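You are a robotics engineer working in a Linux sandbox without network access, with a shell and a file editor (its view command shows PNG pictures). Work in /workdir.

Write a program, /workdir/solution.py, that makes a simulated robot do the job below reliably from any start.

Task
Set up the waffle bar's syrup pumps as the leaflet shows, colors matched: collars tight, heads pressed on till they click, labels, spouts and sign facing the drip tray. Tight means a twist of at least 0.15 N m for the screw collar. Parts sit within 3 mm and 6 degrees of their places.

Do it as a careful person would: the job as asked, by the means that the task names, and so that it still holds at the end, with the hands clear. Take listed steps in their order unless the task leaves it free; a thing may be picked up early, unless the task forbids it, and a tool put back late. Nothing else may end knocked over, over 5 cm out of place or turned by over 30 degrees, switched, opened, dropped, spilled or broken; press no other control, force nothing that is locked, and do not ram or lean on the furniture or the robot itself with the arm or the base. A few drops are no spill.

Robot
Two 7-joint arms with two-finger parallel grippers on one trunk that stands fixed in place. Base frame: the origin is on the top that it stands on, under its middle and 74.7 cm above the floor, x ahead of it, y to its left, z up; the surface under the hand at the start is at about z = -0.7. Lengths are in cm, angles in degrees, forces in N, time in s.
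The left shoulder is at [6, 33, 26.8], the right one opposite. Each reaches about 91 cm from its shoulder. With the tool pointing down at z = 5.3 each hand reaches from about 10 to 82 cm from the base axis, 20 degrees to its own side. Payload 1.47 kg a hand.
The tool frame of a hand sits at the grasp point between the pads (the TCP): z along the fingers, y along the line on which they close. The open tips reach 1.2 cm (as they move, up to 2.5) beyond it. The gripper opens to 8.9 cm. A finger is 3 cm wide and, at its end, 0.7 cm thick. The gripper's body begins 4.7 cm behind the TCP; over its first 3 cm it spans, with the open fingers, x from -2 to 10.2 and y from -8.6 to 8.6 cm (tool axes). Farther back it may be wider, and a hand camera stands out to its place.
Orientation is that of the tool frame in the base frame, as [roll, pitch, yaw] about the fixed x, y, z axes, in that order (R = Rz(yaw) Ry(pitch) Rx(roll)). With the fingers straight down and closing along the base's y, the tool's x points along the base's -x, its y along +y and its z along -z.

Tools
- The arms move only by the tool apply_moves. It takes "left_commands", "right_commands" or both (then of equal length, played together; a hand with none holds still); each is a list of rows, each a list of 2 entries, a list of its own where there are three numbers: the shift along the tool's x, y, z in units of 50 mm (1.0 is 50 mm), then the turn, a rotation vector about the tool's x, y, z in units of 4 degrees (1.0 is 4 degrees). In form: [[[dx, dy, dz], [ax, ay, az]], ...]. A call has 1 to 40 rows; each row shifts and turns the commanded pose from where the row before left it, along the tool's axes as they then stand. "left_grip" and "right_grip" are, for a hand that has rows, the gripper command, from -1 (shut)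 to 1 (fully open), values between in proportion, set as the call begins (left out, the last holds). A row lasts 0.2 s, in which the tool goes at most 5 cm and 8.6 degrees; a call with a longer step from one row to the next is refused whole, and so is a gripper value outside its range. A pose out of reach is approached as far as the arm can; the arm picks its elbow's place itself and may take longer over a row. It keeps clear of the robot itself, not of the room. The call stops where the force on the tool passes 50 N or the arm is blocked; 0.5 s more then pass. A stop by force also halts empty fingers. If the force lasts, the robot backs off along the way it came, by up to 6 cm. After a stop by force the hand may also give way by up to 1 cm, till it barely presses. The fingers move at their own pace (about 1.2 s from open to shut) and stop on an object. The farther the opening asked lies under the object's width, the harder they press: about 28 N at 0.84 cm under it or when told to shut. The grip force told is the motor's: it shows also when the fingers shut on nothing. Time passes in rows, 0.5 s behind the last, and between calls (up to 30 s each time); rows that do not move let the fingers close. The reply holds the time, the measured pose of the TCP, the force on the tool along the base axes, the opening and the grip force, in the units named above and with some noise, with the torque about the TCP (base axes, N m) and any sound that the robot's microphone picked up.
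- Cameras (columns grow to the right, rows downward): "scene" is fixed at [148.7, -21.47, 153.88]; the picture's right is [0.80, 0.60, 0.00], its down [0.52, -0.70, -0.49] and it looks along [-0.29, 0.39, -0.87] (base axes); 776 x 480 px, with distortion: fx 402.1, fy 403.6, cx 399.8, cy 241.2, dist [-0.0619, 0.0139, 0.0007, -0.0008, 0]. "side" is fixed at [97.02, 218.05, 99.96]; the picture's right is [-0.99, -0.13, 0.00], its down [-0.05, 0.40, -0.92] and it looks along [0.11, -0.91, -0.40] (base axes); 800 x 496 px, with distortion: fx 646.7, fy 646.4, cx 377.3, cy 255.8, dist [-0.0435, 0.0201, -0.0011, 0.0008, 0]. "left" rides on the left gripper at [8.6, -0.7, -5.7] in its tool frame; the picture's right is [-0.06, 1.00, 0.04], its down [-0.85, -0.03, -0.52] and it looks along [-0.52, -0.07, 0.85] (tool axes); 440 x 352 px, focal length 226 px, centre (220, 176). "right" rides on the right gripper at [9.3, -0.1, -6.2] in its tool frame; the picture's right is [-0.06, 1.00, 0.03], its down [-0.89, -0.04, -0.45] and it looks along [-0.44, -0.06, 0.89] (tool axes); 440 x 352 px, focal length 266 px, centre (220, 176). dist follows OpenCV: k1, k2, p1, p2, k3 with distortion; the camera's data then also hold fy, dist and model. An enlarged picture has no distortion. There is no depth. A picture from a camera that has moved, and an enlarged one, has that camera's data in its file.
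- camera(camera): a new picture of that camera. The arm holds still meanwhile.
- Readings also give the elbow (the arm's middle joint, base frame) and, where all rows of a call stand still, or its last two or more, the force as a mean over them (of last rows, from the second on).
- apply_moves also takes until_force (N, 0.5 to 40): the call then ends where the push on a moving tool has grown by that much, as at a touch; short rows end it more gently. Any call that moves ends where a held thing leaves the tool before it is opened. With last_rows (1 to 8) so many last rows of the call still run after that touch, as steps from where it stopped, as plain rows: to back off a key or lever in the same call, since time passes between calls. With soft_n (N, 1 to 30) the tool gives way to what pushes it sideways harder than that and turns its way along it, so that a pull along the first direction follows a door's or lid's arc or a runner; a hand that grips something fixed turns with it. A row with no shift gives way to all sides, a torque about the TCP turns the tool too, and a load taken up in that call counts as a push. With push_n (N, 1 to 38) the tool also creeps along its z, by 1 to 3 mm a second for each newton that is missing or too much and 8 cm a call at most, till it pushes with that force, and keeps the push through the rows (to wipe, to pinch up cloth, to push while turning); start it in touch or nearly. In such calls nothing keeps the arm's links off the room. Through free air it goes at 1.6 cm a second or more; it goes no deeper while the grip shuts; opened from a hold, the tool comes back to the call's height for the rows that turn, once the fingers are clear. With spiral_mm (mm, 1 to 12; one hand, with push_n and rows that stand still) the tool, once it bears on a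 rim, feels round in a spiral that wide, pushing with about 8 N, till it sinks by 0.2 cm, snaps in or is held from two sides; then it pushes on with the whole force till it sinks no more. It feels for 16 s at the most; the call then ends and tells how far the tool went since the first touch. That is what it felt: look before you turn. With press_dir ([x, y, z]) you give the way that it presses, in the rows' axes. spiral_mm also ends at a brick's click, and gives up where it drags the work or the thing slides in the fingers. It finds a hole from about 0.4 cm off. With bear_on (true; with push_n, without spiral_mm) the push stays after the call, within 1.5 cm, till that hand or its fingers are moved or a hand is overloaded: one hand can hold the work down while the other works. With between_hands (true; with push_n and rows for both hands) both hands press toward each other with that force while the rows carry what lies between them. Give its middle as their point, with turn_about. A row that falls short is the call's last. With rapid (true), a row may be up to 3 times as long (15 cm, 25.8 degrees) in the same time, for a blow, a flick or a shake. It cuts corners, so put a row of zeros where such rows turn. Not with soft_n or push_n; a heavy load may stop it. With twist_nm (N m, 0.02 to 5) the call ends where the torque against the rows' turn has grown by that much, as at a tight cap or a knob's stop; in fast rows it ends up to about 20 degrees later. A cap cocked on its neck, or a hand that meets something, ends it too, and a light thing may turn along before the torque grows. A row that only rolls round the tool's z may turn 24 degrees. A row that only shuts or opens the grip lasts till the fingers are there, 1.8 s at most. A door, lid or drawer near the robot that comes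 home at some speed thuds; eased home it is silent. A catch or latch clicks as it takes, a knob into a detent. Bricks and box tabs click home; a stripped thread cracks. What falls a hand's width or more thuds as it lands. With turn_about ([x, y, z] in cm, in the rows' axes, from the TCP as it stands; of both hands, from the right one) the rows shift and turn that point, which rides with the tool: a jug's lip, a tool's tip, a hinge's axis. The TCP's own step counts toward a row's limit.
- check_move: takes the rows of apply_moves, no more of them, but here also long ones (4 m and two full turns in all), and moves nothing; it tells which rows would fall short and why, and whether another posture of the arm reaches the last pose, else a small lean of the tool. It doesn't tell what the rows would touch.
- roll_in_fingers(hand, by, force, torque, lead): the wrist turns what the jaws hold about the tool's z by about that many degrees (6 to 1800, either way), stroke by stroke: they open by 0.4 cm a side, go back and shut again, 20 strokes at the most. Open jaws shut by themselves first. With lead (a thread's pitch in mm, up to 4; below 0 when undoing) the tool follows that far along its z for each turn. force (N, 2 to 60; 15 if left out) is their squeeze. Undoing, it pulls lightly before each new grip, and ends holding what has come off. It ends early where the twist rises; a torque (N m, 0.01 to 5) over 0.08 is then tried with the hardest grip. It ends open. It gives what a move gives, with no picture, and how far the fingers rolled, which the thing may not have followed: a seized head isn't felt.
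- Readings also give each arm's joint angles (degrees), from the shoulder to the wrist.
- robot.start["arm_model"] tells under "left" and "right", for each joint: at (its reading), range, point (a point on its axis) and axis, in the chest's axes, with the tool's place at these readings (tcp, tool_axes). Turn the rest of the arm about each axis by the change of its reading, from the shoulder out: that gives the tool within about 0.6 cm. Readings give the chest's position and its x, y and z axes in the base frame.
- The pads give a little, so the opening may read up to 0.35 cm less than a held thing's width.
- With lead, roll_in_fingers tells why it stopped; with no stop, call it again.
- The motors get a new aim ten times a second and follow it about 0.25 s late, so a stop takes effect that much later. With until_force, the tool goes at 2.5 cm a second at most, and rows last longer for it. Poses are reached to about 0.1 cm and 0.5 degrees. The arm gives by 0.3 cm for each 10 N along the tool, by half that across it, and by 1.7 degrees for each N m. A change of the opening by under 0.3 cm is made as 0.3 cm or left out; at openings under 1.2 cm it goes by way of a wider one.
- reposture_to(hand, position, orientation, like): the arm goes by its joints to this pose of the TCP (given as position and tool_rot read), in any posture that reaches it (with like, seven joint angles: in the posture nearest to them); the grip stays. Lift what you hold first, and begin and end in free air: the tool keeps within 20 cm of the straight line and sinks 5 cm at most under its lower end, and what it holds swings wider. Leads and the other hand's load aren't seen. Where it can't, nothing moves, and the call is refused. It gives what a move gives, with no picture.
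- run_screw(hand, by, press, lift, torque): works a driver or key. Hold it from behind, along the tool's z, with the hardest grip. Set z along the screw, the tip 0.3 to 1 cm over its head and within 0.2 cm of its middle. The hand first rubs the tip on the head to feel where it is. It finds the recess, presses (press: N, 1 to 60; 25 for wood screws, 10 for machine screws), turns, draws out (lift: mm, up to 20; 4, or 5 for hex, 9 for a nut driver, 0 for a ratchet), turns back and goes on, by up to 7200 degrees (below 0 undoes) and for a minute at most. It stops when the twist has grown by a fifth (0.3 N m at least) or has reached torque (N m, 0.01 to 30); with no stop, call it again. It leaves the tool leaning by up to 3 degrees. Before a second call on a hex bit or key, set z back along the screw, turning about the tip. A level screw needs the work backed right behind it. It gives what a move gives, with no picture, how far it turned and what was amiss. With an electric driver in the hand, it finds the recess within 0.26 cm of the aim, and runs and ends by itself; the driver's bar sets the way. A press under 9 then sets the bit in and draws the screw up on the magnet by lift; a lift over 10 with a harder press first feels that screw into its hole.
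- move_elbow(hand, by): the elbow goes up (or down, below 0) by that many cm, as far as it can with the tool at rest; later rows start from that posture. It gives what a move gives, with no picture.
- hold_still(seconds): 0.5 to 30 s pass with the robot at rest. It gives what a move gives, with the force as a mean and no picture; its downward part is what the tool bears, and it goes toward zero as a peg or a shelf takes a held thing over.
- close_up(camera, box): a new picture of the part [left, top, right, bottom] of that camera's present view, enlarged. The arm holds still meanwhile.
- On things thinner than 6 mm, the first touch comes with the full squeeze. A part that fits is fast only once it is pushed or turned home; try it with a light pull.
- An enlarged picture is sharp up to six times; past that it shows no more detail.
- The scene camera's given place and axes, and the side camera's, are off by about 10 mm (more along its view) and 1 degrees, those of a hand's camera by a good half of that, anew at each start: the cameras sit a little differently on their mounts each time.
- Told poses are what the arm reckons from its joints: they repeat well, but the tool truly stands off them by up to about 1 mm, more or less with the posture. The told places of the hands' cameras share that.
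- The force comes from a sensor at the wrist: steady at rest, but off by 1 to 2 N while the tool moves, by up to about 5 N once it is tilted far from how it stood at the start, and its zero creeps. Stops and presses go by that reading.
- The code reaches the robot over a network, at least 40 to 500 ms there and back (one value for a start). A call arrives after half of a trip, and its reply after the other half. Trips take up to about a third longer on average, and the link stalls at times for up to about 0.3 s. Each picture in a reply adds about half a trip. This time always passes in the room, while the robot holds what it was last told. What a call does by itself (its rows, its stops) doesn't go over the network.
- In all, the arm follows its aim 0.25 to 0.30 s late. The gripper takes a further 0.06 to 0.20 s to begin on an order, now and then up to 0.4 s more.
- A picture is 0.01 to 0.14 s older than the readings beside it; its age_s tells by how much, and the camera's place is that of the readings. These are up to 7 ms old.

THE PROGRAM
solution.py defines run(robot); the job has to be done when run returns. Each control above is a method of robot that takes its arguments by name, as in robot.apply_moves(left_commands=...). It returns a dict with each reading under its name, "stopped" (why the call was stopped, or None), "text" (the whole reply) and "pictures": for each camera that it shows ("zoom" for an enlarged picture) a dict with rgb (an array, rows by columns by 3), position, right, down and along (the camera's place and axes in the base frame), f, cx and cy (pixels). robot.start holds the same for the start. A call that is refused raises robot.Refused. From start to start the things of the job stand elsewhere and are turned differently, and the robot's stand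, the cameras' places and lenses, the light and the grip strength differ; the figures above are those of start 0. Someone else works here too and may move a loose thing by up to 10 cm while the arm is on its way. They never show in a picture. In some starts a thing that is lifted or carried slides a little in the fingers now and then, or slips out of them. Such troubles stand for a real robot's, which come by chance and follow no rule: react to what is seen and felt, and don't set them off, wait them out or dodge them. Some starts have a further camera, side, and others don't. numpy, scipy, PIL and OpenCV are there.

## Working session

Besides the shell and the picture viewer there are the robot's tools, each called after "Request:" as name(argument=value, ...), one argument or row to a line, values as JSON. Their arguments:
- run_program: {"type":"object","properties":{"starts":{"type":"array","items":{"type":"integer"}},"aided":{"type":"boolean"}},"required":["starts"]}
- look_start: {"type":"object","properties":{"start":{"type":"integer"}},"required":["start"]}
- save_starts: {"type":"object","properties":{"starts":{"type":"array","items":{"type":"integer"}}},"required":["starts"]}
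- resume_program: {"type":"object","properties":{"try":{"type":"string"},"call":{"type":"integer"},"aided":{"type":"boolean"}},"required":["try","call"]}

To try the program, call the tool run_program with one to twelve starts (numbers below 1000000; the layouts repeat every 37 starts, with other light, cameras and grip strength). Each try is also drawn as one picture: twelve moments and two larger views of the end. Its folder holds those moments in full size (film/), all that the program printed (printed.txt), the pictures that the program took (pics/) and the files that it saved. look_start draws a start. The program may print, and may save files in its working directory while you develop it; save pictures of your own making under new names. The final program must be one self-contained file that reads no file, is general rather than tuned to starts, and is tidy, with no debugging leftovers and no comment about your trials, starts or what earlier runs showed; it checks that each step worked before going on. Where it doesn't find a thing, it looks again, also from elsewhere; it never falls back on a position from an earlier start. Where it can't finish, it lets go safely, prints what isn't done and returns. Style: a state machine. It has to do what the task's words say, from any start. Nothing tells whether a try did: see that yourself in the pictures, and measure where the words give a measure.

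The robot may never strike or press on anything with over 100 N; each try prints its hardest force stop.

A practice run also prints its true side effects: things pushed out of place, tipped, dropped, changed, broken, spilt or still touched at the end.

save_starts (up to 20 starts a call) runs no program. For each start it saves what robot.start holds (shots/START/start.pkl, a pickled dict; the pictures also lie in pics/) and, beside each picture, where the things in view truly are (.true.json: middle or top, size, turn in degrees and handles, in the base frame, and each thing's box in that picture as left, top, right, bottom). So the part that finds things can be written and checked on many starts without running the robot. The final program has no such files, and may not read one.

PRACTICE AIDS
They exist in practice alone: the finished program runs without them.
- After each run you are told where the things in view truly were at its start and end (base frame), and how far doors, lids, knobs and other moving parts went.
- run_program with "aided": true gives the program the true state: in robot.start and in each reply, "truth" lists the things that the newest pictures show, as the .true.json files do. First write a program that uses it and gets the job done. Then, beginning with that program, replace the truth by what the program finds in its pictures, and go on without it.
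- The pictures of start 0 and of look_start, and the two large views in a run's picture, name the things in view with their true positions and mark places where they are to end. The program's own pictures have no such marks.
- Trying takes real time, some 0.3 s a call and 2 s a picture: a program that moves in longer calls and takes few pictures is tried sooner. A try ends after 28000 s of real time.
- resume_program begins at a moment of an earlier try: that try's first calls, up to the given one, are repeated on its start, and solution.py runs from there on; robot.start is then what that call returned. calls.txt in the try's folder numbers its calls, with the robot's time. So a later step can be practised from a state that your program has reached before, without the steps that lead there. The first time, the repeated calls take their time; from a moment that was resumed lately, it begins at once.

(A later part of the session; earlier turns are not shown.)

View /workdir/runs/003_start0/film.png

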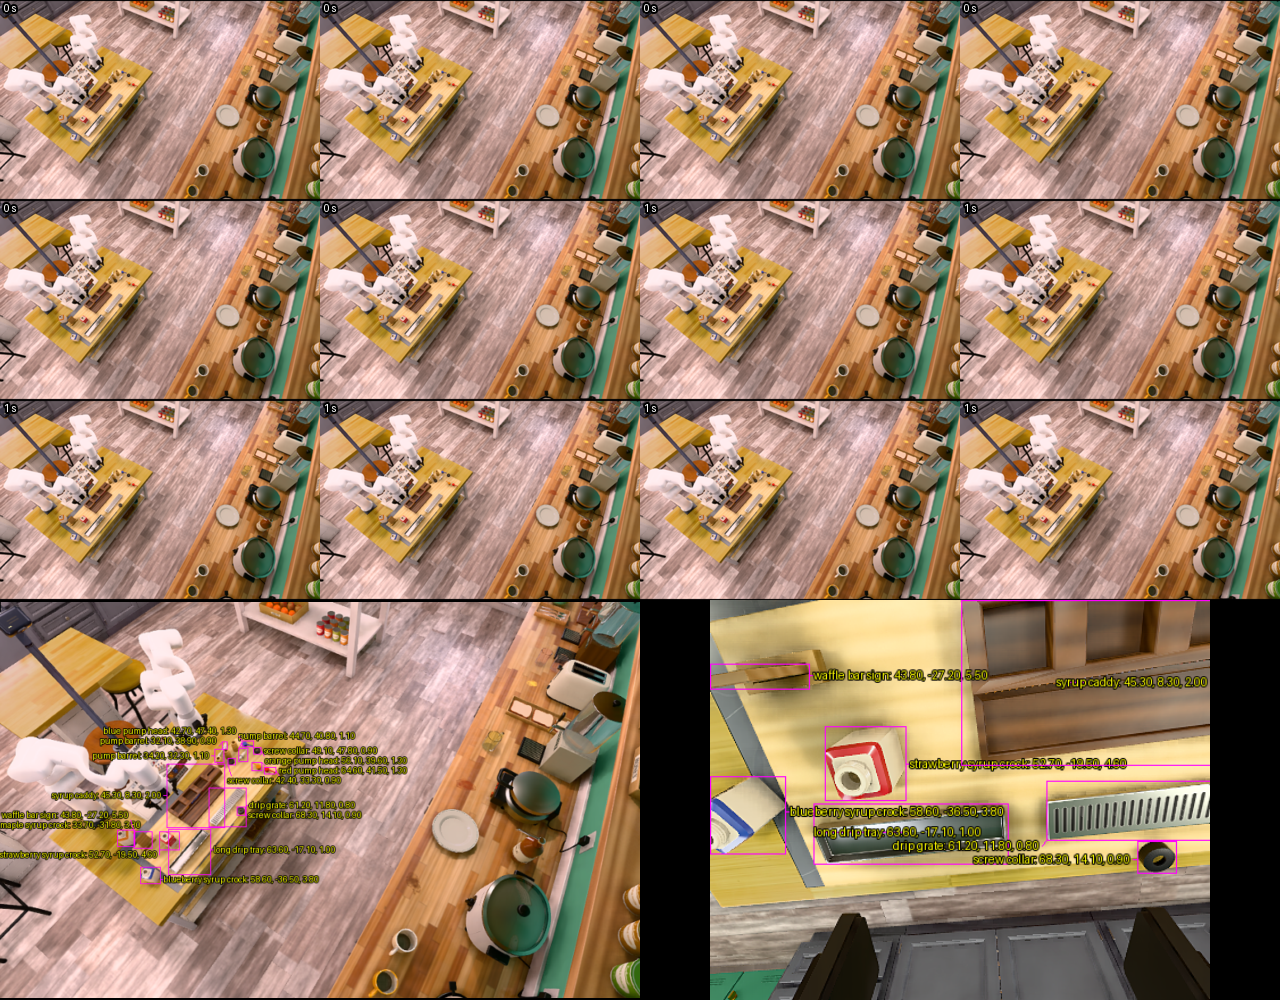

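View /workdir/runs/003_start0/pics/001_zoom.png

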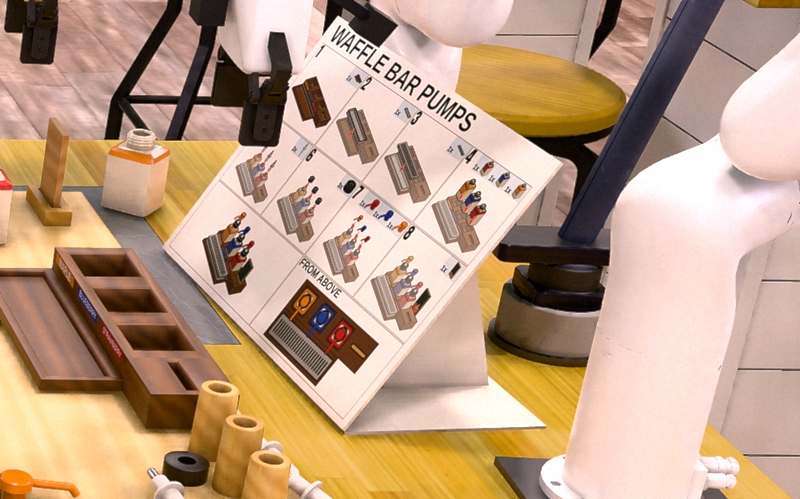

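View /workdir/runs/003_start0/pics/003_zoom.png

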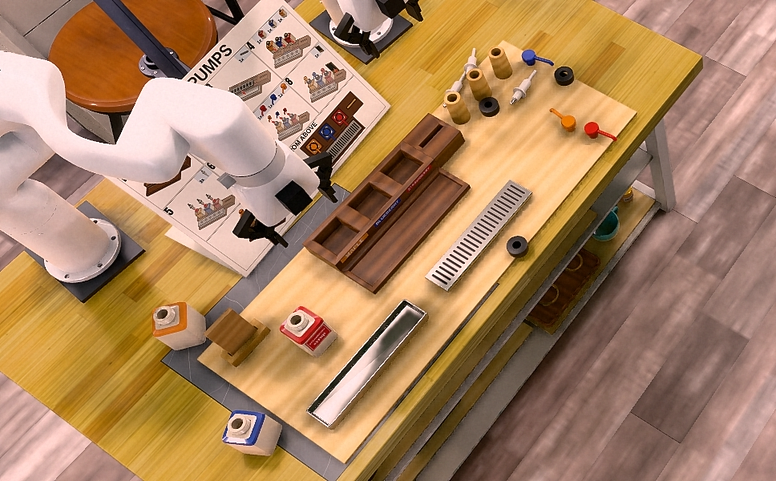

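View /workdir/runs/003_start0/pics/004_zoom.png

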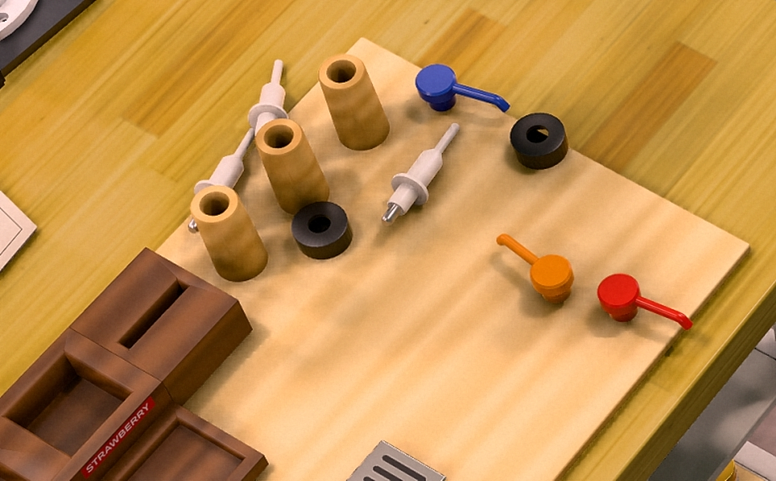

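View /workdir/runs/003_start0/pics/007_zoom.png

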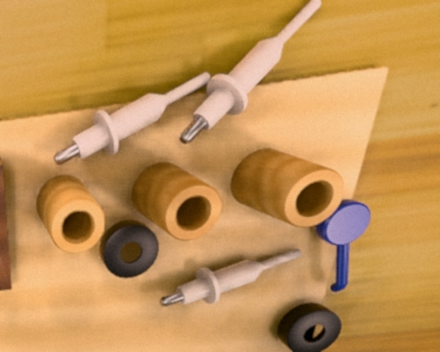

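```bash
cd /workdir && cat > solution.py <<'E'
import numpy as np
from scipy.spatial.transform import Rotation as Rot
def run(robot):
    r = robot.apply_moves(right_commands=[[[0,-0.8,-0.3],[0,0,0]]]*8, left_commands=[[[0,0.6,-0.3],[0,0,0]]]*8)
    print(r['text'])
    print({k:(v if k not in('pictures','text','truth') else None) for k,v in r.items()}, r['pictures'].keys())
    r = robot.close_up(camera="scene", box=[150,135,270,245])
    r = robot.close_up(camera="scene", box=[160,140,260,200])
    r = robot.close_up(camera="scene", box=[150,175,250,240])
    r = robot.close_up(camera="scene", box=[190,190,290,280])
    r = robot.close_up(camera="side", box=[620,210,720,280])
    r = robot.close_up(camera="side", box=[620,250,720,320])
E
```

```text
(no output)
```

Request:
run_program(
  starts=[0],
  aided=true,
)

```text
start 0: the program ran to its end; ended at 4 s after 7 calls; force stops 0; side effects: none; picture: runs/004_start0/film.png
truly, at the start (base frame, cm): maple syrup crock middle [33.7, -31.8, 3.8], turned -36.0 degrees; blueberry syrup crock middle [58.6, -36.5, 3.8], turned -59.0 degrees; strawberry syrup crock middle [52.7, -19.5, 4.6], turned 95.0 degrees; pump barrel middle [32.1, 38.9, 0.9], turned 45.0 degrees; pump barrel middle [34.2, 32.3, 1.1], turned 25.0 degrees; pump barrel middle [44.7, 40.8, 1.1], turned 18.0 degrees; long drip tray middle [63.6, -17.1, 1.0], turned 95.0 degrees; drip grate middle [61.2, 11.8, 0.8], turned 95.0 degrees; waffle bar sign middle [43.8, -27.2, 5.5], turned -85.0 degrees; screw collar middle [68.3, 14.1, 0.9], turned 134.0 degrees; screw collar middle [42.4, 33.3, 0.9], turned 91.0 degrees; screw collar middle [49.1, 47.8, 0.9], turned 50.0 degrees; orange pump head middle [56.1, 39.6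, 1.3], turned -94.0 degrees; blue pump head middle [42.7, 47.4, 1.3], turned 109.0 degrees; red pump head middle [64.6, 41.5, 1.3], turned 103.0 degrees; syrup caddy middle [45.3, 8.3, 2.0], turned 95.0 degrees
truly, at the end (base frame, cm): maple syrup crock middle [33.7, -31.8, 3.8], turned -36.0 degrees; blueberry syrup crock middle [58.6, -36.5, 3.8], turned -59.0 degrees; strawberry syrup crock middle [52.7, -19.5, 4.6], turned 95.0 degrees; pump barrel middle [32.1, 38.9, 0.9], turned 45.0 degrees; pump barrel middle [34.2, 32.3, 1.1], turned 25.0 degrees; pump barrel middle [44.7, 40.8, 1.1], turned 18.0 degrees; long drip tray middle [63.6, -17.1, 1.0], turned 95.0 degrees; drip grate middle [61.2, 11.8, 0.8], turned 95.0 degrees; waffle bar sign middle [43.8, -27.2, 5.5], turned -85.0 degrees; screw collar middle [68.3, 14.1, 0.9], turned 134.0 degrees; screw collar middle [42.4, 33.3, 0.9], turned 91.0 degrees; screw collar middle [49.1, 47.8, 0.9], turned 50.0 degrees; orange pump head middle [56.1, 39.6, 1.3], turned -94.0 degrees; blue pump head middle [42.7, 47.4, 1.3], turned 109.0 degrees; red pump head middle [64.6, 41.5, 1.3], turned 103.0 degrees
t: 2.8
left_position: [39.59, 48.0, 43.02]
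left_tool_rot: [-179.9, 0.0, -180.0]
left_force: [0.2, 0.0, 0.1]
left_moment: [0.01, 0.03, -0.01]
left_gripper_width: 8.88
left_gripper_force: 0.0
left_joint angles: [60.8, -41.7, -49.6, 99.2, -32.0, 107.8, -171.3]
left_elbow: [1.2, 49.7, 51.0]
right_position: [52.12, -39.86, 39.05]
right_tool_rot: [179.8, 0.0, 180.0]
right_force: [0.1, 0.3, -0.4]
right_moment: [-0.04, 0.01, 0.0]
right_gripper_width: 8.88
right_gripper_force: 0.0
right_joint angles: [85.0, -16.8, -80.3, 90.8, -16.3, 92.0, -175.5]
right_elbow: [10.5, -41.01, 55.11]
left joints allow a turn about the tool's z of: [40.0, -360.0]
right joints allow a turn about the tool's z of: [360.0, -30.0]
chest position: [-0.0, 0.01, 26.82]
chest axes: [[1.0, 0.0, 0.0], [0.0, 1.0, 0.0], [0.0, 0.0, 1.0]]
{'stopped': None, 'text': None, 't': 2.8, 'left_position': [39.59, 48.0, 43.02], 'left_tool_rot': [-179.9, 0.0, -180.0], 'left_force': [0.2, 0.0, 0.1], 'left_moment': [0.01, 0.03, -0.01], 'left_gripper_width': 8.88, 'left_gripper_force': 0.0, 'left_joint angles': [60.8, -41.7, -49.6, 99.2, -32.0, 107.8, -171.3], 'left_elbow': [1.2, 49.7, 51.0], 'right_position': [52.12, -39.86, 39.05], 'right_tool_rot': [179.8, 0.0, 180.0], 'right_force': [0.1, 0.3, -0.4], 'right_moment': [-0.04, 0.01, 0.0], 'right_gripper_width': 8.88, 'right_gripper_force': 0.0, 'right_joint angles': [85.0, -16.8, -80.3, 90.8, -16.3, 92.0, -175.5], 'right_elbow': [10.5, -41.01, 55.11], "left joints allow a turn about the tool's z of": [40.0, -360.0], "right joints allow a turn about the tool's z of": [360.0, -30.0], 'chest position': [-0.0, 0.01, 26.82], 'chest axes': [[1.0, 0.0, 0.0], [0.0, 1.0, 0.0], [0.0, 0.0, 1.0]], 'truth': None, 'pictures': None} dict_keys([])
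```

```bash
cd /workdir && ls runs/004_start0/pics
```

```text
000_left.json
000_left.png
000_right.json
000_right.png
000_scene.json
000_scene.png
000_side.json
000_side.png
002_zoom.json
002_zoom.png
003_zoom.json
003_zoom.png
004_zoom.json
004_zoom.png
005_zoom.json
005_zoom.png
006_zoom.json
006_zoom.png
007_zoom.json
007_zoom.png
```

View /workdir/runs/004_start0/pics/002_zoom.png

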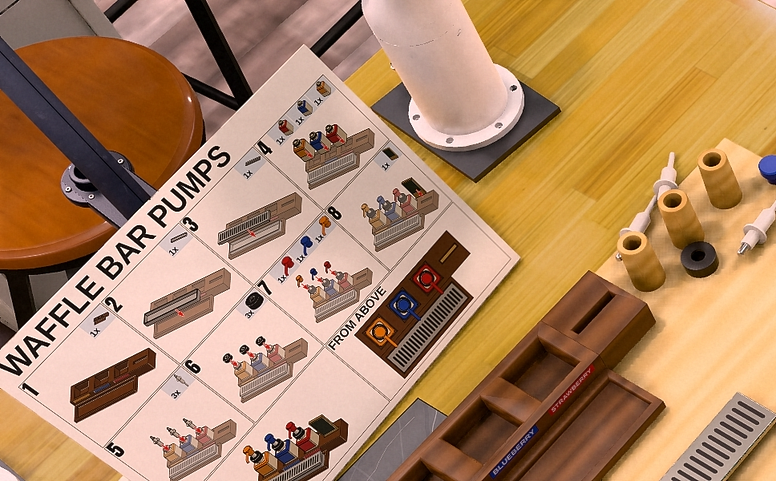

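```bash
cd /workdir && mkdir -p dev tmp && cat > dev/truth.py <<'E'
import json,glob,pickle,numpy as np
def things(s):
    T={}
    for f in glob.glob(f'/workdir/shots/{s}/pics/*.true.json'):
        for t in json.load(open(f))['things']:
            T[(t['name'],tuple(t['centre']))]=t
    return [T[k] for k in sorted(T)]
def start(s): return pickle.load(open(f'/workdir/shots/{s}/start.pkl','rb'))
E
python3 - <<'E'
import sys; sys.path.insert(0,'/workdir/dev')
from truth import *
import collections
by=collections.defaultdict(list)
for s in range(37):
    T=things(s); d=start(s)
    cad=[t for t in T if t['name']=='syrup caddy']
    lf=[t for t in T if 'leaflet' in t['name']]
    tl=lambda n:[t['tilt'] for t in T if n in t['name']]
    print(s,len(T),cad and (cad[0]['centre'],cad[0]['yaw']), lf and lf[0]['centre'],'crock',tl('crock'),'bar',tl('barrel'),'col',tl('collar'),'head',tl('head'),'sign',tl('sign'),tl('tray'),tl('grate'), list(d['pictures']))
    for t in T: by[t['name']].append(t['centre']+t['size'])
for k,v in by.items():
    v=np.array(v); print(k,v.min(0),v.max(0))
for s in range(0,37,4):
    d=start(s); print(d['left_position'],d['right_position'],d['left_joint angles'],d['right_joint angles'],{c:(p['f'],p['rgb'].shape,p.get('dist'),p['position']) for c,p in d['pictures'].items()})
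E
```

```text
0 16 ([45.3, 8.3, 2.0], 95.0) [] crock [0, 0, 0] bar [74, 80, 81] col [0, 0, 0] head [0, 0, 0] sign [0] [0] [0] ['scene', 'right', 'left', 'side']
1 16 ([43.9, -1.9, 1.8], 84.0) [] crock [0, 0, 10] bar [74, 81, 0] col [0, 0, 0] head [0, 0, 0] sign [0] [0] [0] ['scene', 'right', 'left', 'side']
2 16 ([43.6, 11.3, 2.3], 92.0) [] crock [0, 0, 0] bar [81, 81, 65] col [0, 0, 0] head [0, 0, 0] sign [0] [0] [0] ['scene', 'right', 'left', 'side']
3 16 ([41.0, -2.5, 2.6], 88.0) [] crock [0, 0, 0] bar [81, 80, 81] col [0, 0, 23] head [0, 0, 0] sign [0] [0] [0] ['scene', 'right', 'left', 'side']
4 16 ([47.1, 3.9, 2.1], 84.0) [] crock [0, 12, 0] bar [81, 81, 81] col [0, 0, 0] head [0, 0, 0] sign [0] [0] [0] ['scene', 'right', 'left', 'side']
5 16 [] [20.6, -0.5, 12.4] crock [0, 0, 12] bar [88, 90, 81] col [0, 0, 0] head [0, 0, 0] sign [0] [0] [0] ['scene', 'right', 'left', 'side']
6 16 ([46.4, -1.8, 2.1], 85.0) [] crock [0, 0, 8] bar [81, 74, 81] col [0, 0, 0] head [0, 0, 0] sign [0] [0] [0] ['scene', 'right', 'left', 'side']
7 16 [] [19.5, -2.3, 12.8] crock [0, 0, 0] bar [81, 96, 81] col [13, 0, 0] head [0, 0, 0] sign [0] [0] [0] ['scene', 'right', 'left', 'side']
8 16 [] [23.5, 12.0, 12.4] crock [0, 0, 10] bar [0, 81, 88] col [0, 0, 0] head [0, 0, 0] sign [0] [0] [0] ['scene', 'right', 'left', 'side']
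9 16 ([44.3, -1.2, 2.0], 84.0) [] crock [0, 0, 0] bar [0, 80, 81] col [0, 0, 0] head [0, 180, 0] sign [0] [0] [0] ['scene', 'right', 'left', 'side']
10 16 ([45.7, 6.9, 2.5], 95.0) [] crock [8, 0, 0] bar [4, 81, 80] col [0, 0, 0] head [0, 0, 0] sign [0] [0] [0] ['scene', 'right', 'left', 'side']
11 16 [] [17.4, -1.3, 12.6] crock [0, 0, 8] bar [81, 81, 74] col [0, 0, 0] head [0, 0, 0] sign [0] [0] [0] ['scene', 'right', 'left', 'side']
12 16 [] [22.5, -0.3, 12.5] crock [10, 12, 0] bar [88, 81, 81] col [0, 0, 0] head [0, 0, 0] sign [0] [0] [0] ['scene', 'right', 'left', 'side']
13 16 ([47.1, -1.2, 1.7], 88.0) [] crock [0, 7, 0] bar [79, 98, 81] col [0, 0, 0] head [0, 0, 0] sign [0] [0] [0] ['scene', 'right', 'left', 'side']
14 16 ([47.8, 7.0, 2.6], 86.0) [] crock [10, 0, 16] bar [81, 81, 81] col [0, 0, 0] head [0, 0, 0] sign [0] [0] [0] ['scene', 'right', 'left', 'side']
15 16 [] [19.1, 1.1, 13.0] crock [0, 0, 8] bar [81, 81, 81] col [0, 0, 0] head [0, 0, 0] sign [0] [0] [0] ['scene', 'right', 'left', 'side']
16 16 [] [22.7, -9.8, 13.0] crock [0, 0, 11] bar [81, 81, 81] col [0, 0, 0] head [0, 0, 0] sign [0] [0] [0] ['scene', 'right', 'left', 'side']
17 16 ([45.8, -3.1, 1.8], 85.0) [] crock [10, 20, 0] bar [81, 81, 81] col [0, 0, 0] head [0, 0, 0] sign [0] [0] [0] ['scene', 'right', 'left', 'side']
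18 16 ([44.2, 3.8, 2.7], 96.0) [] crock [0, 0, 0] bar [97, 88, 0] col [0, 0, 0] head [0, 0, 0] sign [0] [0] [0] ['scene', 'right', 'left', 'side']
19 16 ([42.5, 7.7, 2.1], 97.0) [] crock [0, 0, 0] bar [74, 81, 81] col [132, 0, 0] head [0, 0, 0] sign [0] [0] [0] ['scene', 'right', 'left', 'side']
20 16 ([41.3, 4.3, 2.4], 94.0) [] crock [0, 0, 0] bar [81, 0, 81] col [0, 0, 0] head [0, 0, 0] sign [0] [0] [0] ['scene', 'right', 'left', 'side']
21 16 [] [18.9, 3.9, 12.6] crock [0, 11, 10] bar [81, 81, 80] col [0, 0, 0] head [0, 0, 0] sign [0] [0] [0] ['scene', 'right', 'left', 'side']
22 16 [] [20.8, 1.0, 12.9] crock [13, 0, 0] bar [81, 81, 81] col [13, 0, 0] head [0, 0, 0] sign [0] [0] [0] ['scene', 'right', 'left', 'side']
23 16 [] [20.6, -2.4, 13.0] crock [0, 0, 11] bar [88, 81, 81] col [0, 0, 0] head [0, 0, 0] sign [0] [0] [0] ['scene', 'right', 'left', 'side']
24 16 ([45.0, 2.6, 2.5], 89.0) [] crock [7, 0, 10] bar [74, 97, 81] col [0, 0, 0] head [0, 0, 0] sign [0] [0] [0] ['scene', 'right', 'left', 'side']
25 16 ([46.6, 4.5, 2.6], 93.0) [] crock [0, 0, 0] bar [81, 81, 98] col [15, 0, 0] head [0, 0, 0] sign [0] [0] [0] ['scene', 'right', 'left', 'side']
26 16 [] [22.4, 0.4, 12.9] crock [10, 0, 10] bar [81, 0, 81] col [0, 0, 0] head [0, 0, 0] sign [0] [0] [0] ['scene', 'right', 'left', 'side']
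27 16 ([45.2, 1.1, 2.5], 92.0) [] crock [0, 11, 0] bar [81, 81, 81] col [0, 0, 0] head [0, 0, 0] sign [0] [0] [0] ['scene', 'right', 'left', 'side']
28 16 ([47.6, -6.2, 2.7], 93.0) [] crock [0, 0, 0] bar [0, 81, 88] col [0, 17, 0] head [0, 0, 0] sign [0] [0] [0] ['scene', 'right', 'left', 'side']
29 16 [] [24.5, 10.0, 12.4] crock [0, 0, 0] bar [81, 0, 96] col [0, 0, 0] head [0, 0, 0] sign [0] [0] [0] ['scene', 'right', 'left', 'side']
30 16 [] [25.6, -5.5, 13.2] crock [0, 0, 10] bar [81, 81, 81] col [0, 0, 0] head [0, 0, 0] sign [0] [0] [0] ['scene', 'right', 'left', 'side']
31 16 ([47.1, -4.5, 2.4], 84.0) [] crock [11, 0, 0] bar [81, 81, 96] col [0, 0, 0] head [0, 0, 0] sign [0] [0] [0] ['scene', 'right', 'left', 'side']
32 16 [] [20.5, 0.8, 13.1] crock [17, 13, 0] bar [81, 81, 81] col [0, 0, 0] head [0, 0, 0] sign [0] [0] [0] ['scene', 'right', 'left', 'side']
33 16 ([43.4, 0.2, 1.9], 89.0) [] crock [9, 0, 0] bar [81, 81, 80] col [0, 16, 0] head [0, 0, 0] sign [0] [0] [0] ['scene', 'right', 'left', 'side']
34 16 ([44.1, 9.6, 2.4], 88.0) [] crock [9, 0, 0] bar [81, 81, 81] col [0, 0, 0] head [0, 0, 0] sign [0] [0] [0] ['scene', 'right', 'left', 'side']
35 16 ([48.3, -2.7, 2.1], 96.0) [] crock [0, 0, 0] bar [81, 88, 81] col [0, 0, 0] head [0, 0, 0] sign [0] [0] [0] ['scene', 'right', 'left', 'side']
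36 16 [] [21.2, 6.7, 12.4] crock [0, 0, 0] bar [79, 81, 81] col [0, 0, 0] head [0, 0, 0] sign [0] [0] [0] ['scene', 'right', 'left', 'side']
blue pump head [34.2  4.   0.3  2.8  6.8  2.5] [69.7 54.3  2.   2.8  6.8  2.5]
blueberry syrup crock [ 25.4 -50.9   3.6   5.4   5.4   9. ] [ 69.  -22.9   5.3   5.4   5.4   9. ]
drip grate [57.2 -4.7  0.5 24.   5.4  1.4] [65.7 14.1  1.5 24.   5.4  1.4]
long drip tray [ 56.2 -33.7   0.7  24.    5.4   1.8] [ 67.2 -14.9   1.7  24.    5.4   1.8]
maple syrup crock [ 24.5 -43.    3.6   5.4   5.4   9. ] [ 66.1 -11.2   5.3   5.4   5.4   9. ]
orange pump head [30.1 -5.4  0.3  2.8  6.8  2.5] [69.4 44.7  2.   2.8  6.8  2.5]
pump barrel [26.7 10.3  0.2  2.7  2.7 10.2] [73.9 59.   5.9  2.7  2.7 10.2]
red pump head [36.2 -4.2  1.   2.8  6.8  2.5] [73.1 42.9  2.   2.8  6.8  2.5]
screw collar [30.5  0.9 -0.1  3.8  3.8  1.6] [71.3 54.4  4.2  3.8  3.8  1.6]
strawberry syrup crock [ 29.2 -51.    3.7   5.4   5.4   9. ] [ 67.2 -17.7   5.2   5.4   5.4   9. ]
syrup caddy [41.  -6.2  1.7 33.5 15.7  3.8] [48.3 11.3  2.7 33.5 15.7  3.8]
waffle bar sign [ 35.4 -41.6   5.2   5.6   0.8  10. ] [ 47.7 -24.    6.2   5.6   0.8  10. ]
syrup bar leaflet [17.4 -9.8 12.4 42.  19.3 26.5] [25.6 12.  13.2 42.  19.3 26.5]
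[39.57, 23.99, 30.99] [52.12, -7.82, 27.06] [48.5, -29.2, -26.3, 127.6, -12.7, 79.3, -152.5] [4.9, 10.4, 26.1, 98.4, -4.8, 72.3, -147.9] {'scene': (402.1, (480, 776, 3), array([-0.0619,  0.0139,  0.0007, -0.0008,  0.    ]), array([148.7 , -21.47, 153.88])), 'right': (265.8, (352, 440, 3), None, array([42.89, -7.83, 33.22])), 'left': (226.0, (352, 440, 3), None, array([31.04, 23.41, 36.73])), 'side': (646.7, (496, 800, 3), array([-0.0435,  0.0201, -0.0011,  0.0008,  0.    ]), array([ 97.02, 218.05,  99.96]))}
[39.94, 23.36, 32.61] [43.75, -15.12, 28.61] [69.5, -34.7, -39.7, 123.6, -21.5, 84.9, -142.9] [66.2, -14.9, -36.6, 119.6, -9.3, 72.6, -146.7] {'scene': (405.1, (480, 776, 3), array([-0.088 ,  0.0276, -0.0005, -0.0004,  0.    ]), array([138.85, -43.14, 154.48])), 'right': (248.1, (352, 440, 3), None, array([ 34.64, -14.81,  34.31])), 'left': (231.9, (352, 440, 3), None, array([31.56, 23.75, 38.6 ])), 'side': (417.2, (496, 800, 3), array([-0.06  ,  0.0221,  0.0015, -0.0006,  0.    ]), array([197.42, 114.94,  47.51]))}
[41.44, 20.69, 27.01] [38.53, -7.1, 34.27] [92.4, -43.1, -56.1, 127.4, -34.9, 81.9, -129.3] [38.6, -12.3, 0.0, 111.2, -0.1, 81.0, -141.6] {'scene': (420.1, (480, 776, 3), array([-0.0699,  0.0124,  0.0005, -0.0003,  0.    ]), array([133.28,  51.53, 154.15])), 'right': (229.7, (352, 440, 3), None, array([29.39, -7.46, 39.93])), 'left': (226.2, (352, 440, 3), None, array([32.49, 20.41, 33.34])), 'side': (545.3, (496, 800, 3), array([-0.0451,  0.0202,  0.0007,  0.0011,  0.    ]), array([191.98, 166.06,  49.62]))}
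[41.84, 19.84, 28.17] [35.53, -16.51, 32.82] [53.8, -21.7, -28.9, 126.7, -10.8, 72.7, -150.1] [61.4, -30.8, -24.4, 126.1, -12.3, 82.6, -138.2] {'scene': (401.7, (480, 776, 3), array([-0.0793,  0.0128, -0.0004,  0.0018,  0.    ]), array([ 93.27,  88.06, 126.35])), 'right': (224.9, (352, 440, 3), None, array([ 26.62, -15.75,  38.8 ])), 'left': (263.8, (352, 440, 3), None, array([32.77, 19.89, 34.37])), 'side': (497.1, (496, 800, 3), array([-0.0432,  0.0061, -0.0005,  0.0013,  0.    ]), array([125.99, 171.84,  50.04]))}
[43.8, 14.98, 25.93] [36.52, -14.2, 35.75] [47.0, -11.5, -19.9, 123.3, -4.2, 67.6, -150.9] [59.7, -25.1, -21.6, 118.0, -9.0, 85.7, -139.2] {'scene': (568.8, (480, 776, 3), array([-1.35e-01,  6.07e-02,  2.00e-04,  1.00e-04,  0.00e+00]), array([ 128.5 , -126.64,  144.98])), 'right': (263.5, (352, 440, 3), None, array([ 27.71, -13.8 ,  41.59])), 'left': (251.1, (352, 440, 3), None, array([34.59, 14.99, 31.99])), 'side': (363.2, (496, 800, 3), array([-0.0492,  0.0055, -0.    ,  0.0001,  0.    ]), array([116.35, 135.88,  60.2 ]))}
[37.24, 27.42, 36.13] [54.98, -33.0, 21.64] [40.8, -33.7, -21.3, 123.0, -11.7, 89.0, -156.9] [105.5, -45.7, -85.5, 110.4, -46.6, 79.0, -146.6] {'scene': (436.9, (480, 776, 3), array([-0.0804,  0.0262,  0.0012,  0.0001,  0.    ]), array([121.58, -23.16, 153.88])), 'right': (276.9, (352, 440, 3), None, array([ 46.31, -33.01,  27.87])), 'left': (249.8, (352, 440, 3), None, array([28.18, 28.09, 42.18])), 'side': (530.9, (496, 800, 3), array([-0.0371, -0.001 , -0.0004, -0.0003,  0.    ]), array([148.46, 179.37,  69.33]))}
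[43.18, 25.17, 26.08] [43.34, -33.02, 26.05] [74.0, -32.5, -51.5, 128.8, -25.8, 74.5, -145.3] [83.3, -55.4, -59.2, 127.6, -45.1, 89.4, -139.5] {'scene': (417.4, (480, 776, 3), array([-0.0709,  0.0303, -0.001 ,  0.0011,  0.    ]), array([156.54, -32.06, 152.41])), 'right': (241.9, (352, 440, 3), None, array([ 34.57, -33.02,  31.73])), 'left': (259.1, (352, 440, 3), None, array([33.77, 25.59, 32.26])), 'side': (488.7, (496, 800, 3), array([-0.0545,  0.0184, -0.0001, -0.0009,  0.    ]), array([ 128.59, -131.39,   69.98]))}
[43.68, 15.4, 28.53] [43.34, -16.22, 30.14] [47.8, -13.0, -20.6, 120.3, -4.8, 72.0, -150.9] [66.0, -17.3, -36.4, 118.8, -10.5, 75.5, -146.5] {'scene': (437.8, (480, 776, 3), array([-0.0731,  0.0149, -0.0001,  0.0009,  0.    ]), array([140.78, -93.05, 126.79])), 'right': (236.8, (352, 440, 3), None, array([ 34.79, -16.42,  36.2 ])), 'left': (246.0, (352, 440, 3), None, array([34.21, 15.47, 34.8 ])), 'side': (389.5, (496, 800, 3), array([-0.079 ,  0.0245,  0.0003, -0.0002,  0.    ]), array([ 98.06, 138.22,  46.8 ]))}
[37.78, 10.35, 30.76] [44.54, -20.8, 32.02] [51.1, -18.0, -13.6, 121.6, -4.0, 75.8, -140.6] [92.2, -33.7, -57.2, 115.3, -27.9, 85.2, -137.4] {'scene': (432.7, (480, 776, 3), array([-0.1295,  0.0379, -0.0007,  0.0003,  0.    ]), array([140.78, -32.1 , 156.66])), 'right': (251.2, (352, 440, 3), None, array([ 35.6 , -20.8 ,  38.24])), 'left': (280.4, (352, 440, 3), None, array([29.25, 10.98, 36.75])), 'side': (502.8, (496, 800, 3), array([-0.0604,  0.0259,  0.001 , -0.0002,  0.    ]), array([132.57, 159.27,  82.15]))}
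[41.4, 20.64, 26.98] [40.31, -22.6, 31.83] [71.7, -28.9, -43.9, 129.0, -20.4, 73.7, -142.5] [64.6, -31.0, -36.9, 124.2, -18.2, 81.9, -145.5] {'scene': (424.5, (480, 776, 3), array([-0.0808,  0.0192, -0.0005, -0.0009,  0.    ]), array([ 178.58, -100.34,  105.08])), 'right': (241.3, (352, 440, 3), None, array([ 31.67, -22.56,  37.83])), 'left': (235.4, (352, 440, 3), None, array([33.24, 20.6 , 32.74])), 'side': (492.1, (496, 800, 3), array([-0.0519,  0.0196,  0.0001, -0.0018,  0.    ]), array([133.34, 167.54,  64.38]))}
```

```bash
cd /workdir && python3 - <<'E'
import sys; sys.path.insert(0,'/workdir/dev')
from truth import *
import cv2
ims=[]
for s in range(37):
    d=start(s); ims.append(np.hstack([d['pictures']['right']['rgb'],d['pictures']['left']['rgb']]))
for k in range(3):
    sel=ims[k*12+1:k*12+13]
    m=np.vstack([np.hstack(sel[i:i+3]) for i in range(0,12,3)])
    m=cv2.resize(m,None,fx=0.7,fy=0.7,interpolation=cv2.INTER_AREA)
    cv2.imwrite(f'tmp/m{k}.png',m[...,::-1])
E
pip list 2>/dev/null; which gcc g++ cc
```

```text
which: no gcc in (/usr/local/sbin:/usr/local/bin:/usr/sbin:/usr/bin:/sbin:/bin)
which: no g++ in (/usr/local/sbin:/usr/local/bin:/usr/sbin:/usr/bin:/sbin:/bin)
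which: no cc in (/usr/local/sbin:/usr/local/bin:/usr/sbin:/usr/bin:/sbin:/bin)
```

View /workdir/tmp/m0.png

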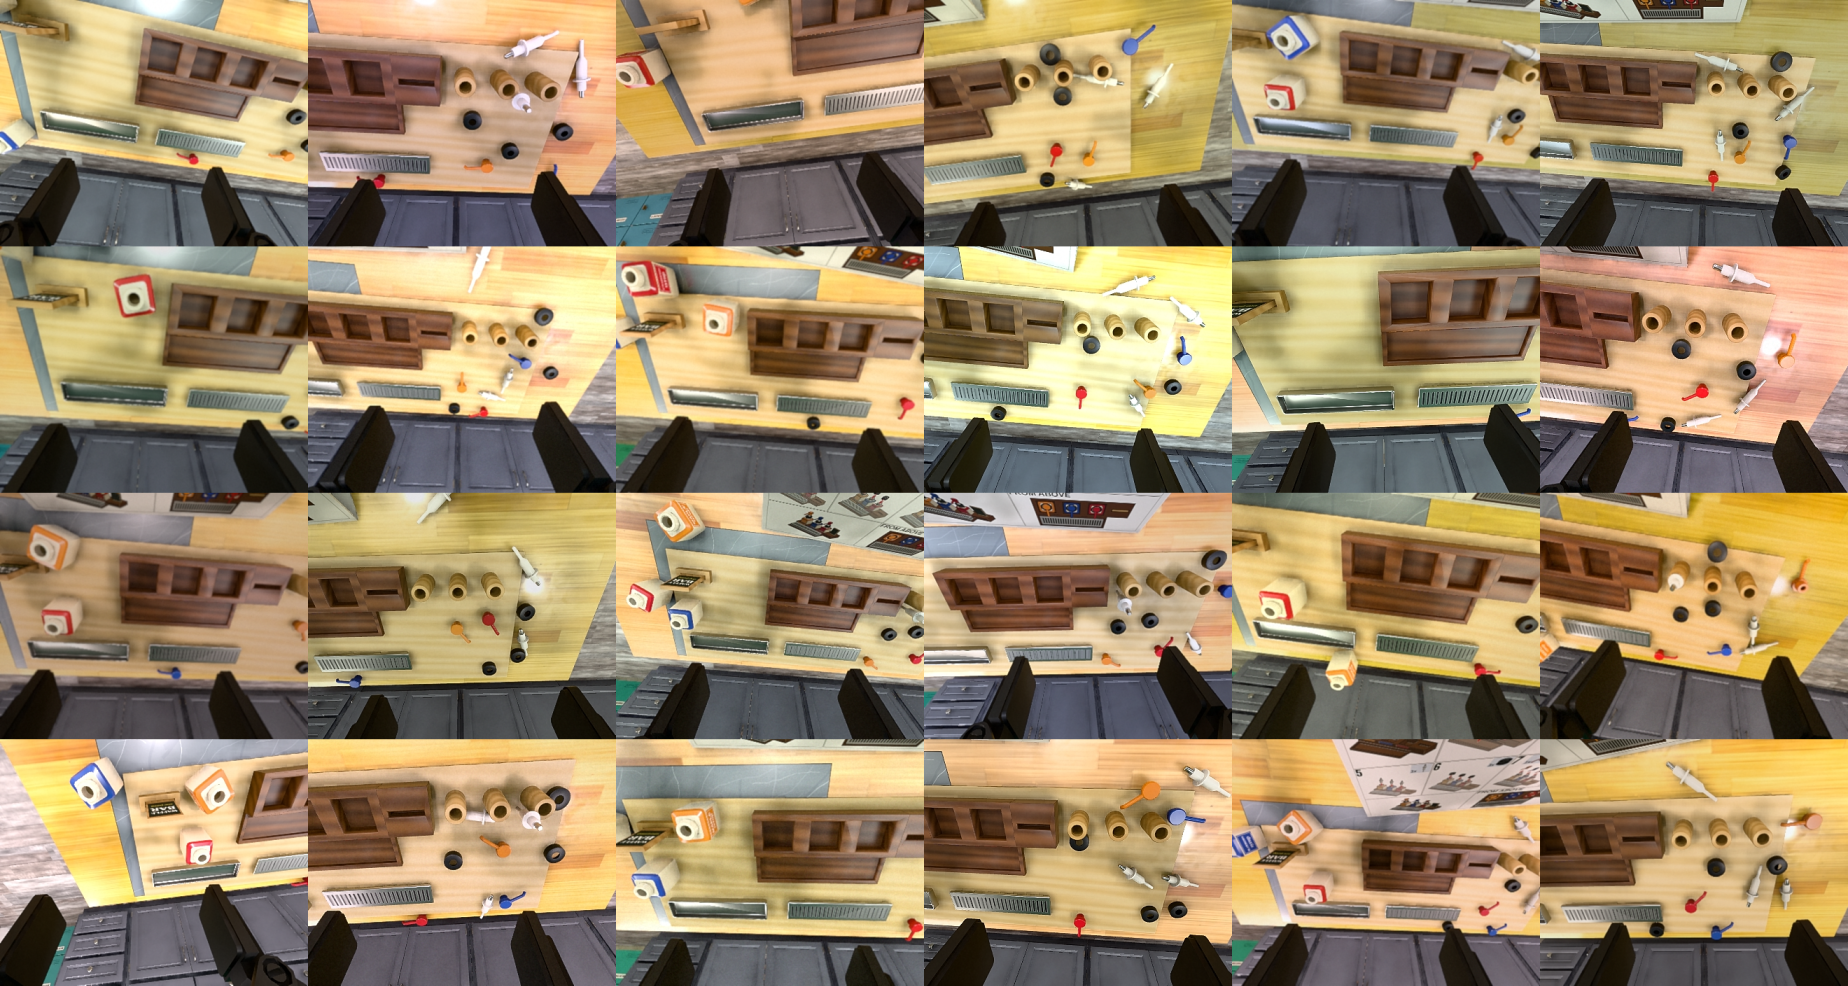

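```bash
cd /workdir && cat > dev/lib0.py <<'E'
import numpy as np, pickle, time
from scipy.spatial.transform import Rotation as Rot

def rotv(v): return Rot.from_rotvec(np.asarray(v, float)).as_matrix()
def rx(d): return rotv([np.radians(d), 0, 0])
def ry(d): return rotv([0, np.radians(d), 0])
def rz(d): return rotv([0, 0, np.radians(d)])
def logm(R): return Rot.from_matrix(R).as_rotvec()
DOWN = np.diag([-1., 1, -1])
LOG = []

class Hand:
    def __init__(s, robot, side, world):
        s.robot, s.side, s.w = robot, side, world
        st = robot.start
        s.m = st.get('arm_model', {}).get(side)
        pic = st['pictures'].get(side) or robot.camera(camera=side)['pictures'][side]
        p, R = s.pose()
        s.cp = R.T @ (pic['position'] - p)
        s.cR = R.T @ np.column_stack([pic['right'], pic['down'], pic['along']])
    def get(s, k): return s.w['r'][f'{s.side}_{k}']
    def pose(s):
        return np.array(s.get('position')), Rot.from_euler('xyz', s.get('tool_rot'), degrees=True).as_matrix()
    def call(s, name, **kw):
        r = getattr(s.robot, name)(**kw)
        s.w['r'] = r
        return r
    def rows(s, p1, R1, step=3.0, turn=6.0, via=None):
        p0, R0 = s.pose()
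        w = logm(R0.T @ R1) if via is None else np.array(via)
        n = int(max(1, np.ceil(np.linalg.norm(p1 - p0) / step), np.ceil(np.degrees(np.linalg.norm(w)) / turn)))
        rows = []
        for i in range(n):
            Ri = R0 @ rotv(w * i / n)
            rows.append([list(Ri.T @ (p1 - p0) / n / 5), list(np.degrees(w) / n / 4)])
        return rows
    def move(s, p1, R1=None, step=3.0, turn=6.0, grip=None, via=None, **kw):
        p1 = np.array(p1, float)
        if R1 is None: R1 = s.pose()[1]
        rows = s.rows(p1, R1, step, turn, via)
        for i in range(0, len(rows), 40):
            a = {f'{s.side}_commands': rows[i:i + 40]}
            if grip is not None: a[f'{s.side}_grip'] = grip
            r = s.call('apply_moves', **a, **kw)
            if r['stopped']: print('STOP', r['stopped']); break
        p, R = s.pose()
        e, ea = np.linalg.norm(p - p1), np.degrees(np.linalg.norm(logm(R.T @ R1)))
        if e > 0.3 or ea > 1: print('short', s.side, round(e, 2), round(ea, 1), s.get('joint angles'))
        return r
    def grip(s, width):
        g = float(np.clip(width / 8.9 * 2 - 1, -1, 1))
        return s.call('apply_moves', **{f'{s.side}_commands': [[[0, 0, 0], [0, 0, 0]]], f'{s.side}_grip': g})
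    def look_pose(s, T, d, R):
        return np.array(T) - R @ s.cR[:, 2] * d - R @ s.cp
    def look(s, T, d, R):
        s.move(s.look_pose(T, d, R), R)
    def shot(s, tag, box=None):
        r = s.robot.camera(camera=s.side) if box is None else s.robot.close_up(camera=s.side, box=box)
        pic = r['pictures'][s.side if box is None else 'zoom']
        LOG.append(dict(tag=tag, side=s.side, pic=pic, read={k: v for k, v in s.w['r'].items() if k not in ('pictures', 'text')}, truth=r.get('truth')))
        return pic
def hands(robot):
    w = {'r': robot.start}
    return Hand(robot, 'left', w), Hand(robot, 'right', w)
def dump():
    pickle.dump(LOG, open('log.pkl', 'wb'))
def zoombox(k, cx=220, cy=176):
    return [int(cx - 220 / k), int(cy - 176 / k), int(cx + 220 / k), int(cy + 176 / k)]
E
cat > dev/exp.py <<'E'
def run(robot):
    L, Rh = hands(robot)
    L.move([40, 40, 35], DOWN)
    T = [48, -14, 0]
    for yaw, tx, ty in [(0,0,0),(0,0,25),(0,25,15),(0,-25,15),(0,0,-10),(45,0,25),(90,0,25),(90,0,0),(135,0,25),(180,0,25),(180,0,0)]:
        R = rz(-yaw) @ rx(tx) @ ry(ty) @ DOWN
        Rh.look(T, 36, R)
        print(yaw, tx, ty, Rh.pose()[0], Rh.get('joint angles'), Rh.w['r']["right joints allow a turn about the tool's z of"])
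        Rh.shot('cal')
    dump()
E
cat dev/lib0.py dev/exp.py > solution.py
```

```text
(no output)
```

Request:
run_program(
  starts=[0],
  aided=true,
)

```text
start 0: the program ran to its end; ended at 26 s after 23 calls; force stops 0; side effects: none; picture: runs/005_start0/film.png
truly, at the start (base frame, cm): maple syrup crock middle [33.7, -31.8, 3.8], turned -36.0 degrees; blueberry syrup crock middle [58.6, -36.5, 3.8], turned -59.0 degrees; strawberry syrup crock middle [52.7, -19.5, 4.6], turned 95.0 degrees; pump barrel middle [32.1, 38.9, 0.9], turned 45.0 degrees; pump barrel middle [34.2, 32.3, 1.1], turned 25.0 degrees; pump barrel middle [44.7, 40.8, 1.1], turned 18.0 degrees; long drip tray middle [63.6, -17.1, 1.0], turned 95.0 degrees; drip grate middle [61.2, 11.8, 0.8], turned 95.0 degrees; waffle bar sign middle [43.8, -27.2, 5.5], turned -85.0 degrees; screw collar middle [68.3, 14.1, 0.9], turned 134.0 degrees; screw collar middle [42.4, 33.3, 0.9], turned 91.0 degrees; screw collar middle [49.1, 47.8, 0.9], turned 50.0 degrees; orange pump head middle [56.1, 39.6, 1.3], turned -94.0 degrees; blue pump head middle [42.7, 47.4, 1.3], turned 109.0 degrees; red pump head middle [64.6, 41.5, 1.3], turned 103.0 degrees; syrup caddy middle [45.3, 8.3, 2.0], turned 95.0 degrees
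truly, at the end (base frame, cm): maple syrup crock middle [33.7, -31.8, 3.8], turned -36.0 degrees; blueberry syrup crock middle [58.6, -36.5, 3.8], turned -59.0 degrees; strawberry syrup crock middle [52.7, -19.5, 4.6], turned 95.0 degrees; pump barrel middle [32.1, 38.9, 0.9], turned 45.0 degrees; pump barrel middle [34.2, 32.3, 1.1], turned 25.0 degrees; pump barrel middle [44.7, 40.8, 1.1], turned 18.0 degrees; long drip tray middle [63.6, -17.1, 1.0], turned 95.0 degrees; drip grate middle [61.2, 11.8, 0.8], turned 95.0 degrees; waffle bar sign middle [43.8, -27.2, 5.5], turned -85.0 degrees; screw collar middle [68.3, 14.1, 0.9], turned 134.0 degrees; screw collar middle [42.4, 33.3, 0.9], turned 91.0 degrees; screw collar middle [49.1, 47.8, 0.9], turned 50.0 degrees; orange pump head middle [56.1, 39.6, 1.3], turned -94.0 degrees; blue pump head middle [42.7, 47.4, 1.3], turned 109.0 degrees; red pump head middle [64.6, 41.5, 1.3], turned 103.0 degrees; syrup board middle [52.5, 8.1, 2.9], turned 95.0 degrees
0 0 0 [ 41.21 -12.07  26.  ] [4.1, -14.1, 24.4, 125.1, 6.2, 67.8, -154.4] [360.0, -20.0]
0 0 25 [ 52.91 -11.87  26.39] [5.3, 31.6, 22.2, 69.1, -0.5, 104.3, -153.3] [350.0, -30.0]
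0 25 15 [ 48.18 -23.51  25.2 ] [-77.9, 20.1, 86.3, 111.7, 6.7, 78.4, -175.2] [360.0, -60.0]
0 -25 15 [48.23 -0.92 23.55] [16.0, 48.0, 49.7, 57.3, -35.1, 116.5, -120.4] [320.0, -60.0]
0 0 -10 [ 36.8  -12.05  24.47] [-12.7, -36.9, 43.0, 140.6, 23.3, 60.1, -164.8] [220.0, -30.0]
45 0 25 [ 52.84 -15.95  26.41] [-28.2, 20.9, 46.5, 92.3, 7.2, 85.3, -118.3] [300.0, -100.0]
90 0 25 [ 50.09 -18.92  26.38] [-36.7, -7.0, 41.4, 119.7, 32.3, 67.3, -98.6] [290.0, -70.0]
90 0 0 [50.02 -7.21 25.96] [-21.0, 10.7, 55.6, 104.0, -9.6, 69.8, -52.6] [230.0, -150.0]
135 0 25 [ 45.91 -18.89  26.53] [-26.7, -31.4, 36.2, 140.6, 42.8, 51.7, -59.7] [250.0, -190.0]
180 0 25 [ 43.16 -16.01  26.41] [-34.9, -52.6, 54.2, 143.2, 44.3, 53.2, -6.5] [110.0, -250.0]
180 0 0 [ 54.75 -15.94  26.09] [-95.0, -27.0, 100.8, 100.4, 27.1, 76.2, -0.3] [200.0, -190.0]
```

Request:
save_starts(
  starts=[37,38,46,56,74,1000],
)

```text
shots/37: start.pkl, pics/000_scene.true.json, pics/000_right.true.json, pics/000_left.true.json, pics/000_side.true.json
shots/38: start.pkl, pics/000_scene.true.json, pics/000_right.true.json, pics/000_left.true.json, pics/000_side.true.json
shots/46: start.pkl, pics/000_scene.true.json, pics/000_right.true.json, pics/000_left.true.json, pics/000_side.true.json
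shots/56: start.pkl, pics/000_scene.true.json, pics/000_right.true.json, pics/000_left.true.json, pics/000_side.true.json
shots/74: start.pkl, pics/000_scene.true.json, pics/000_right.true.json, pics/000_left.true.json, pics/000_side.true.json
shots/1000: start.pkl, pics/000_scene.true.json, pics/000_right.true.json, pics/000_left.true.json, pics/000_side.true.json
```

```bash
cd /workdir; ls runs/005_start0; python3 - <<'E'
import sys; sys.path.insert(0,'/workdir/dev')
from truth import *
for a,b in [(0,37),(0,74),(1,38),(9,46),(19,56),(1,1000)]:
    A,B=things(a),things(b)
    print(a,b,[ (x['name'],x['centre'],y['centre'],x['tilt'],y['tilt']) for x,y in zip(A,B) if x['centre']!=y['centre'] or x['tilt']!=y['tilt']][:5], list(start(b)['pictures']))
L=pickle.load(open('runs/005_start0/log.pkl','rb'))
for l in L:
    for t in l['truth'] or []:
        if 'board' in t['name'] or 'leaf' in t['name']: print(t)
import cv2
ims=[l['pic']['rgb'] for l in L]+[L[0]['pic']['rgb']*0]
cv2.imwrite('tmp/m.png',np.vstack([np.hstack(ims[i:i+4]) for i in range(0,12,4)])[...,::-1])
E
```

```text
calls.txt
film
film.png
log.pkl
pics
printed.txt
solution.py
0 37 [] ['scene', 'right', 'left', 'side']
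0 74 [('syrup caddy', [45.3, 8.3, 2.0], [20.1, 0.0, 12.5], 0, 0)] ['scene', 'right', 'left', 'side']
1 38 [('long drip tray', [57.1, -30.2, 0.8], [57.1, -30.3, 0.8], 0, 0), ('maple syrup crock', [25.6, -30.8, 3.6], [25.5, -30.8, 3.6], 0, 0), ('pump barrel', [36.7, 30.3, 0.7], [36.8, 30.3, 0.7], 74, 74)] ['scene', 'right', 'left', 'side']
9 46 [] ['scene', 'right', 'left', 'side']
19 56 [('syrup caddy', [42.5, 7.7, 2.1], [49.7, 7.8, 3.0], 0, 0)] ['scene', 'right', 'left', 'side']
1 1000 [] ['scene', 'right', 'left', 'side']
{'name': 'syrup bar leaflet', 'centre': [20.1, 0.0, 12.5], 'size': [42.0, 19.3, 26.5], 'yaw': 100.0, 'tilt': 0, 'foot_top_z': [-0.7, 25.8]}
{'name': 'syrup bar leaflet', 'centre': [20.1, 0.0, 12.5], 'size': [42.0, 19.3, 26.5], 'yaw': 100.0, 'tilt': 0, 'foot_top_z': [-0.7, 25.8]}
{'name': 'syrup bar leaflet', 'centre': [20.1, 0.0, 12.5], 'size': [42.0, 19.3, 26.5], 'yaw': 100.0, 'tilt': 0, 'foot_top_z': [-0.7, 25.8]}
{'name': 'syrup bar leaflet', 'centre': [20.1, 0.0, 12.5], 'size': [42.0, 19.3, 26.5], 'yaw': 100.0, 'tilt': 0, 'foot_top_z': [-0.7, 25.8]}
{'name': 'syrup board', 'centre': [52.5, 8.1, 2.9], 'size': [82.0, 34.0, 7.3], 'yaw': 95.0, 'tilt': 0, 'foot_top_z': [-0.7, 6.6]}
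```

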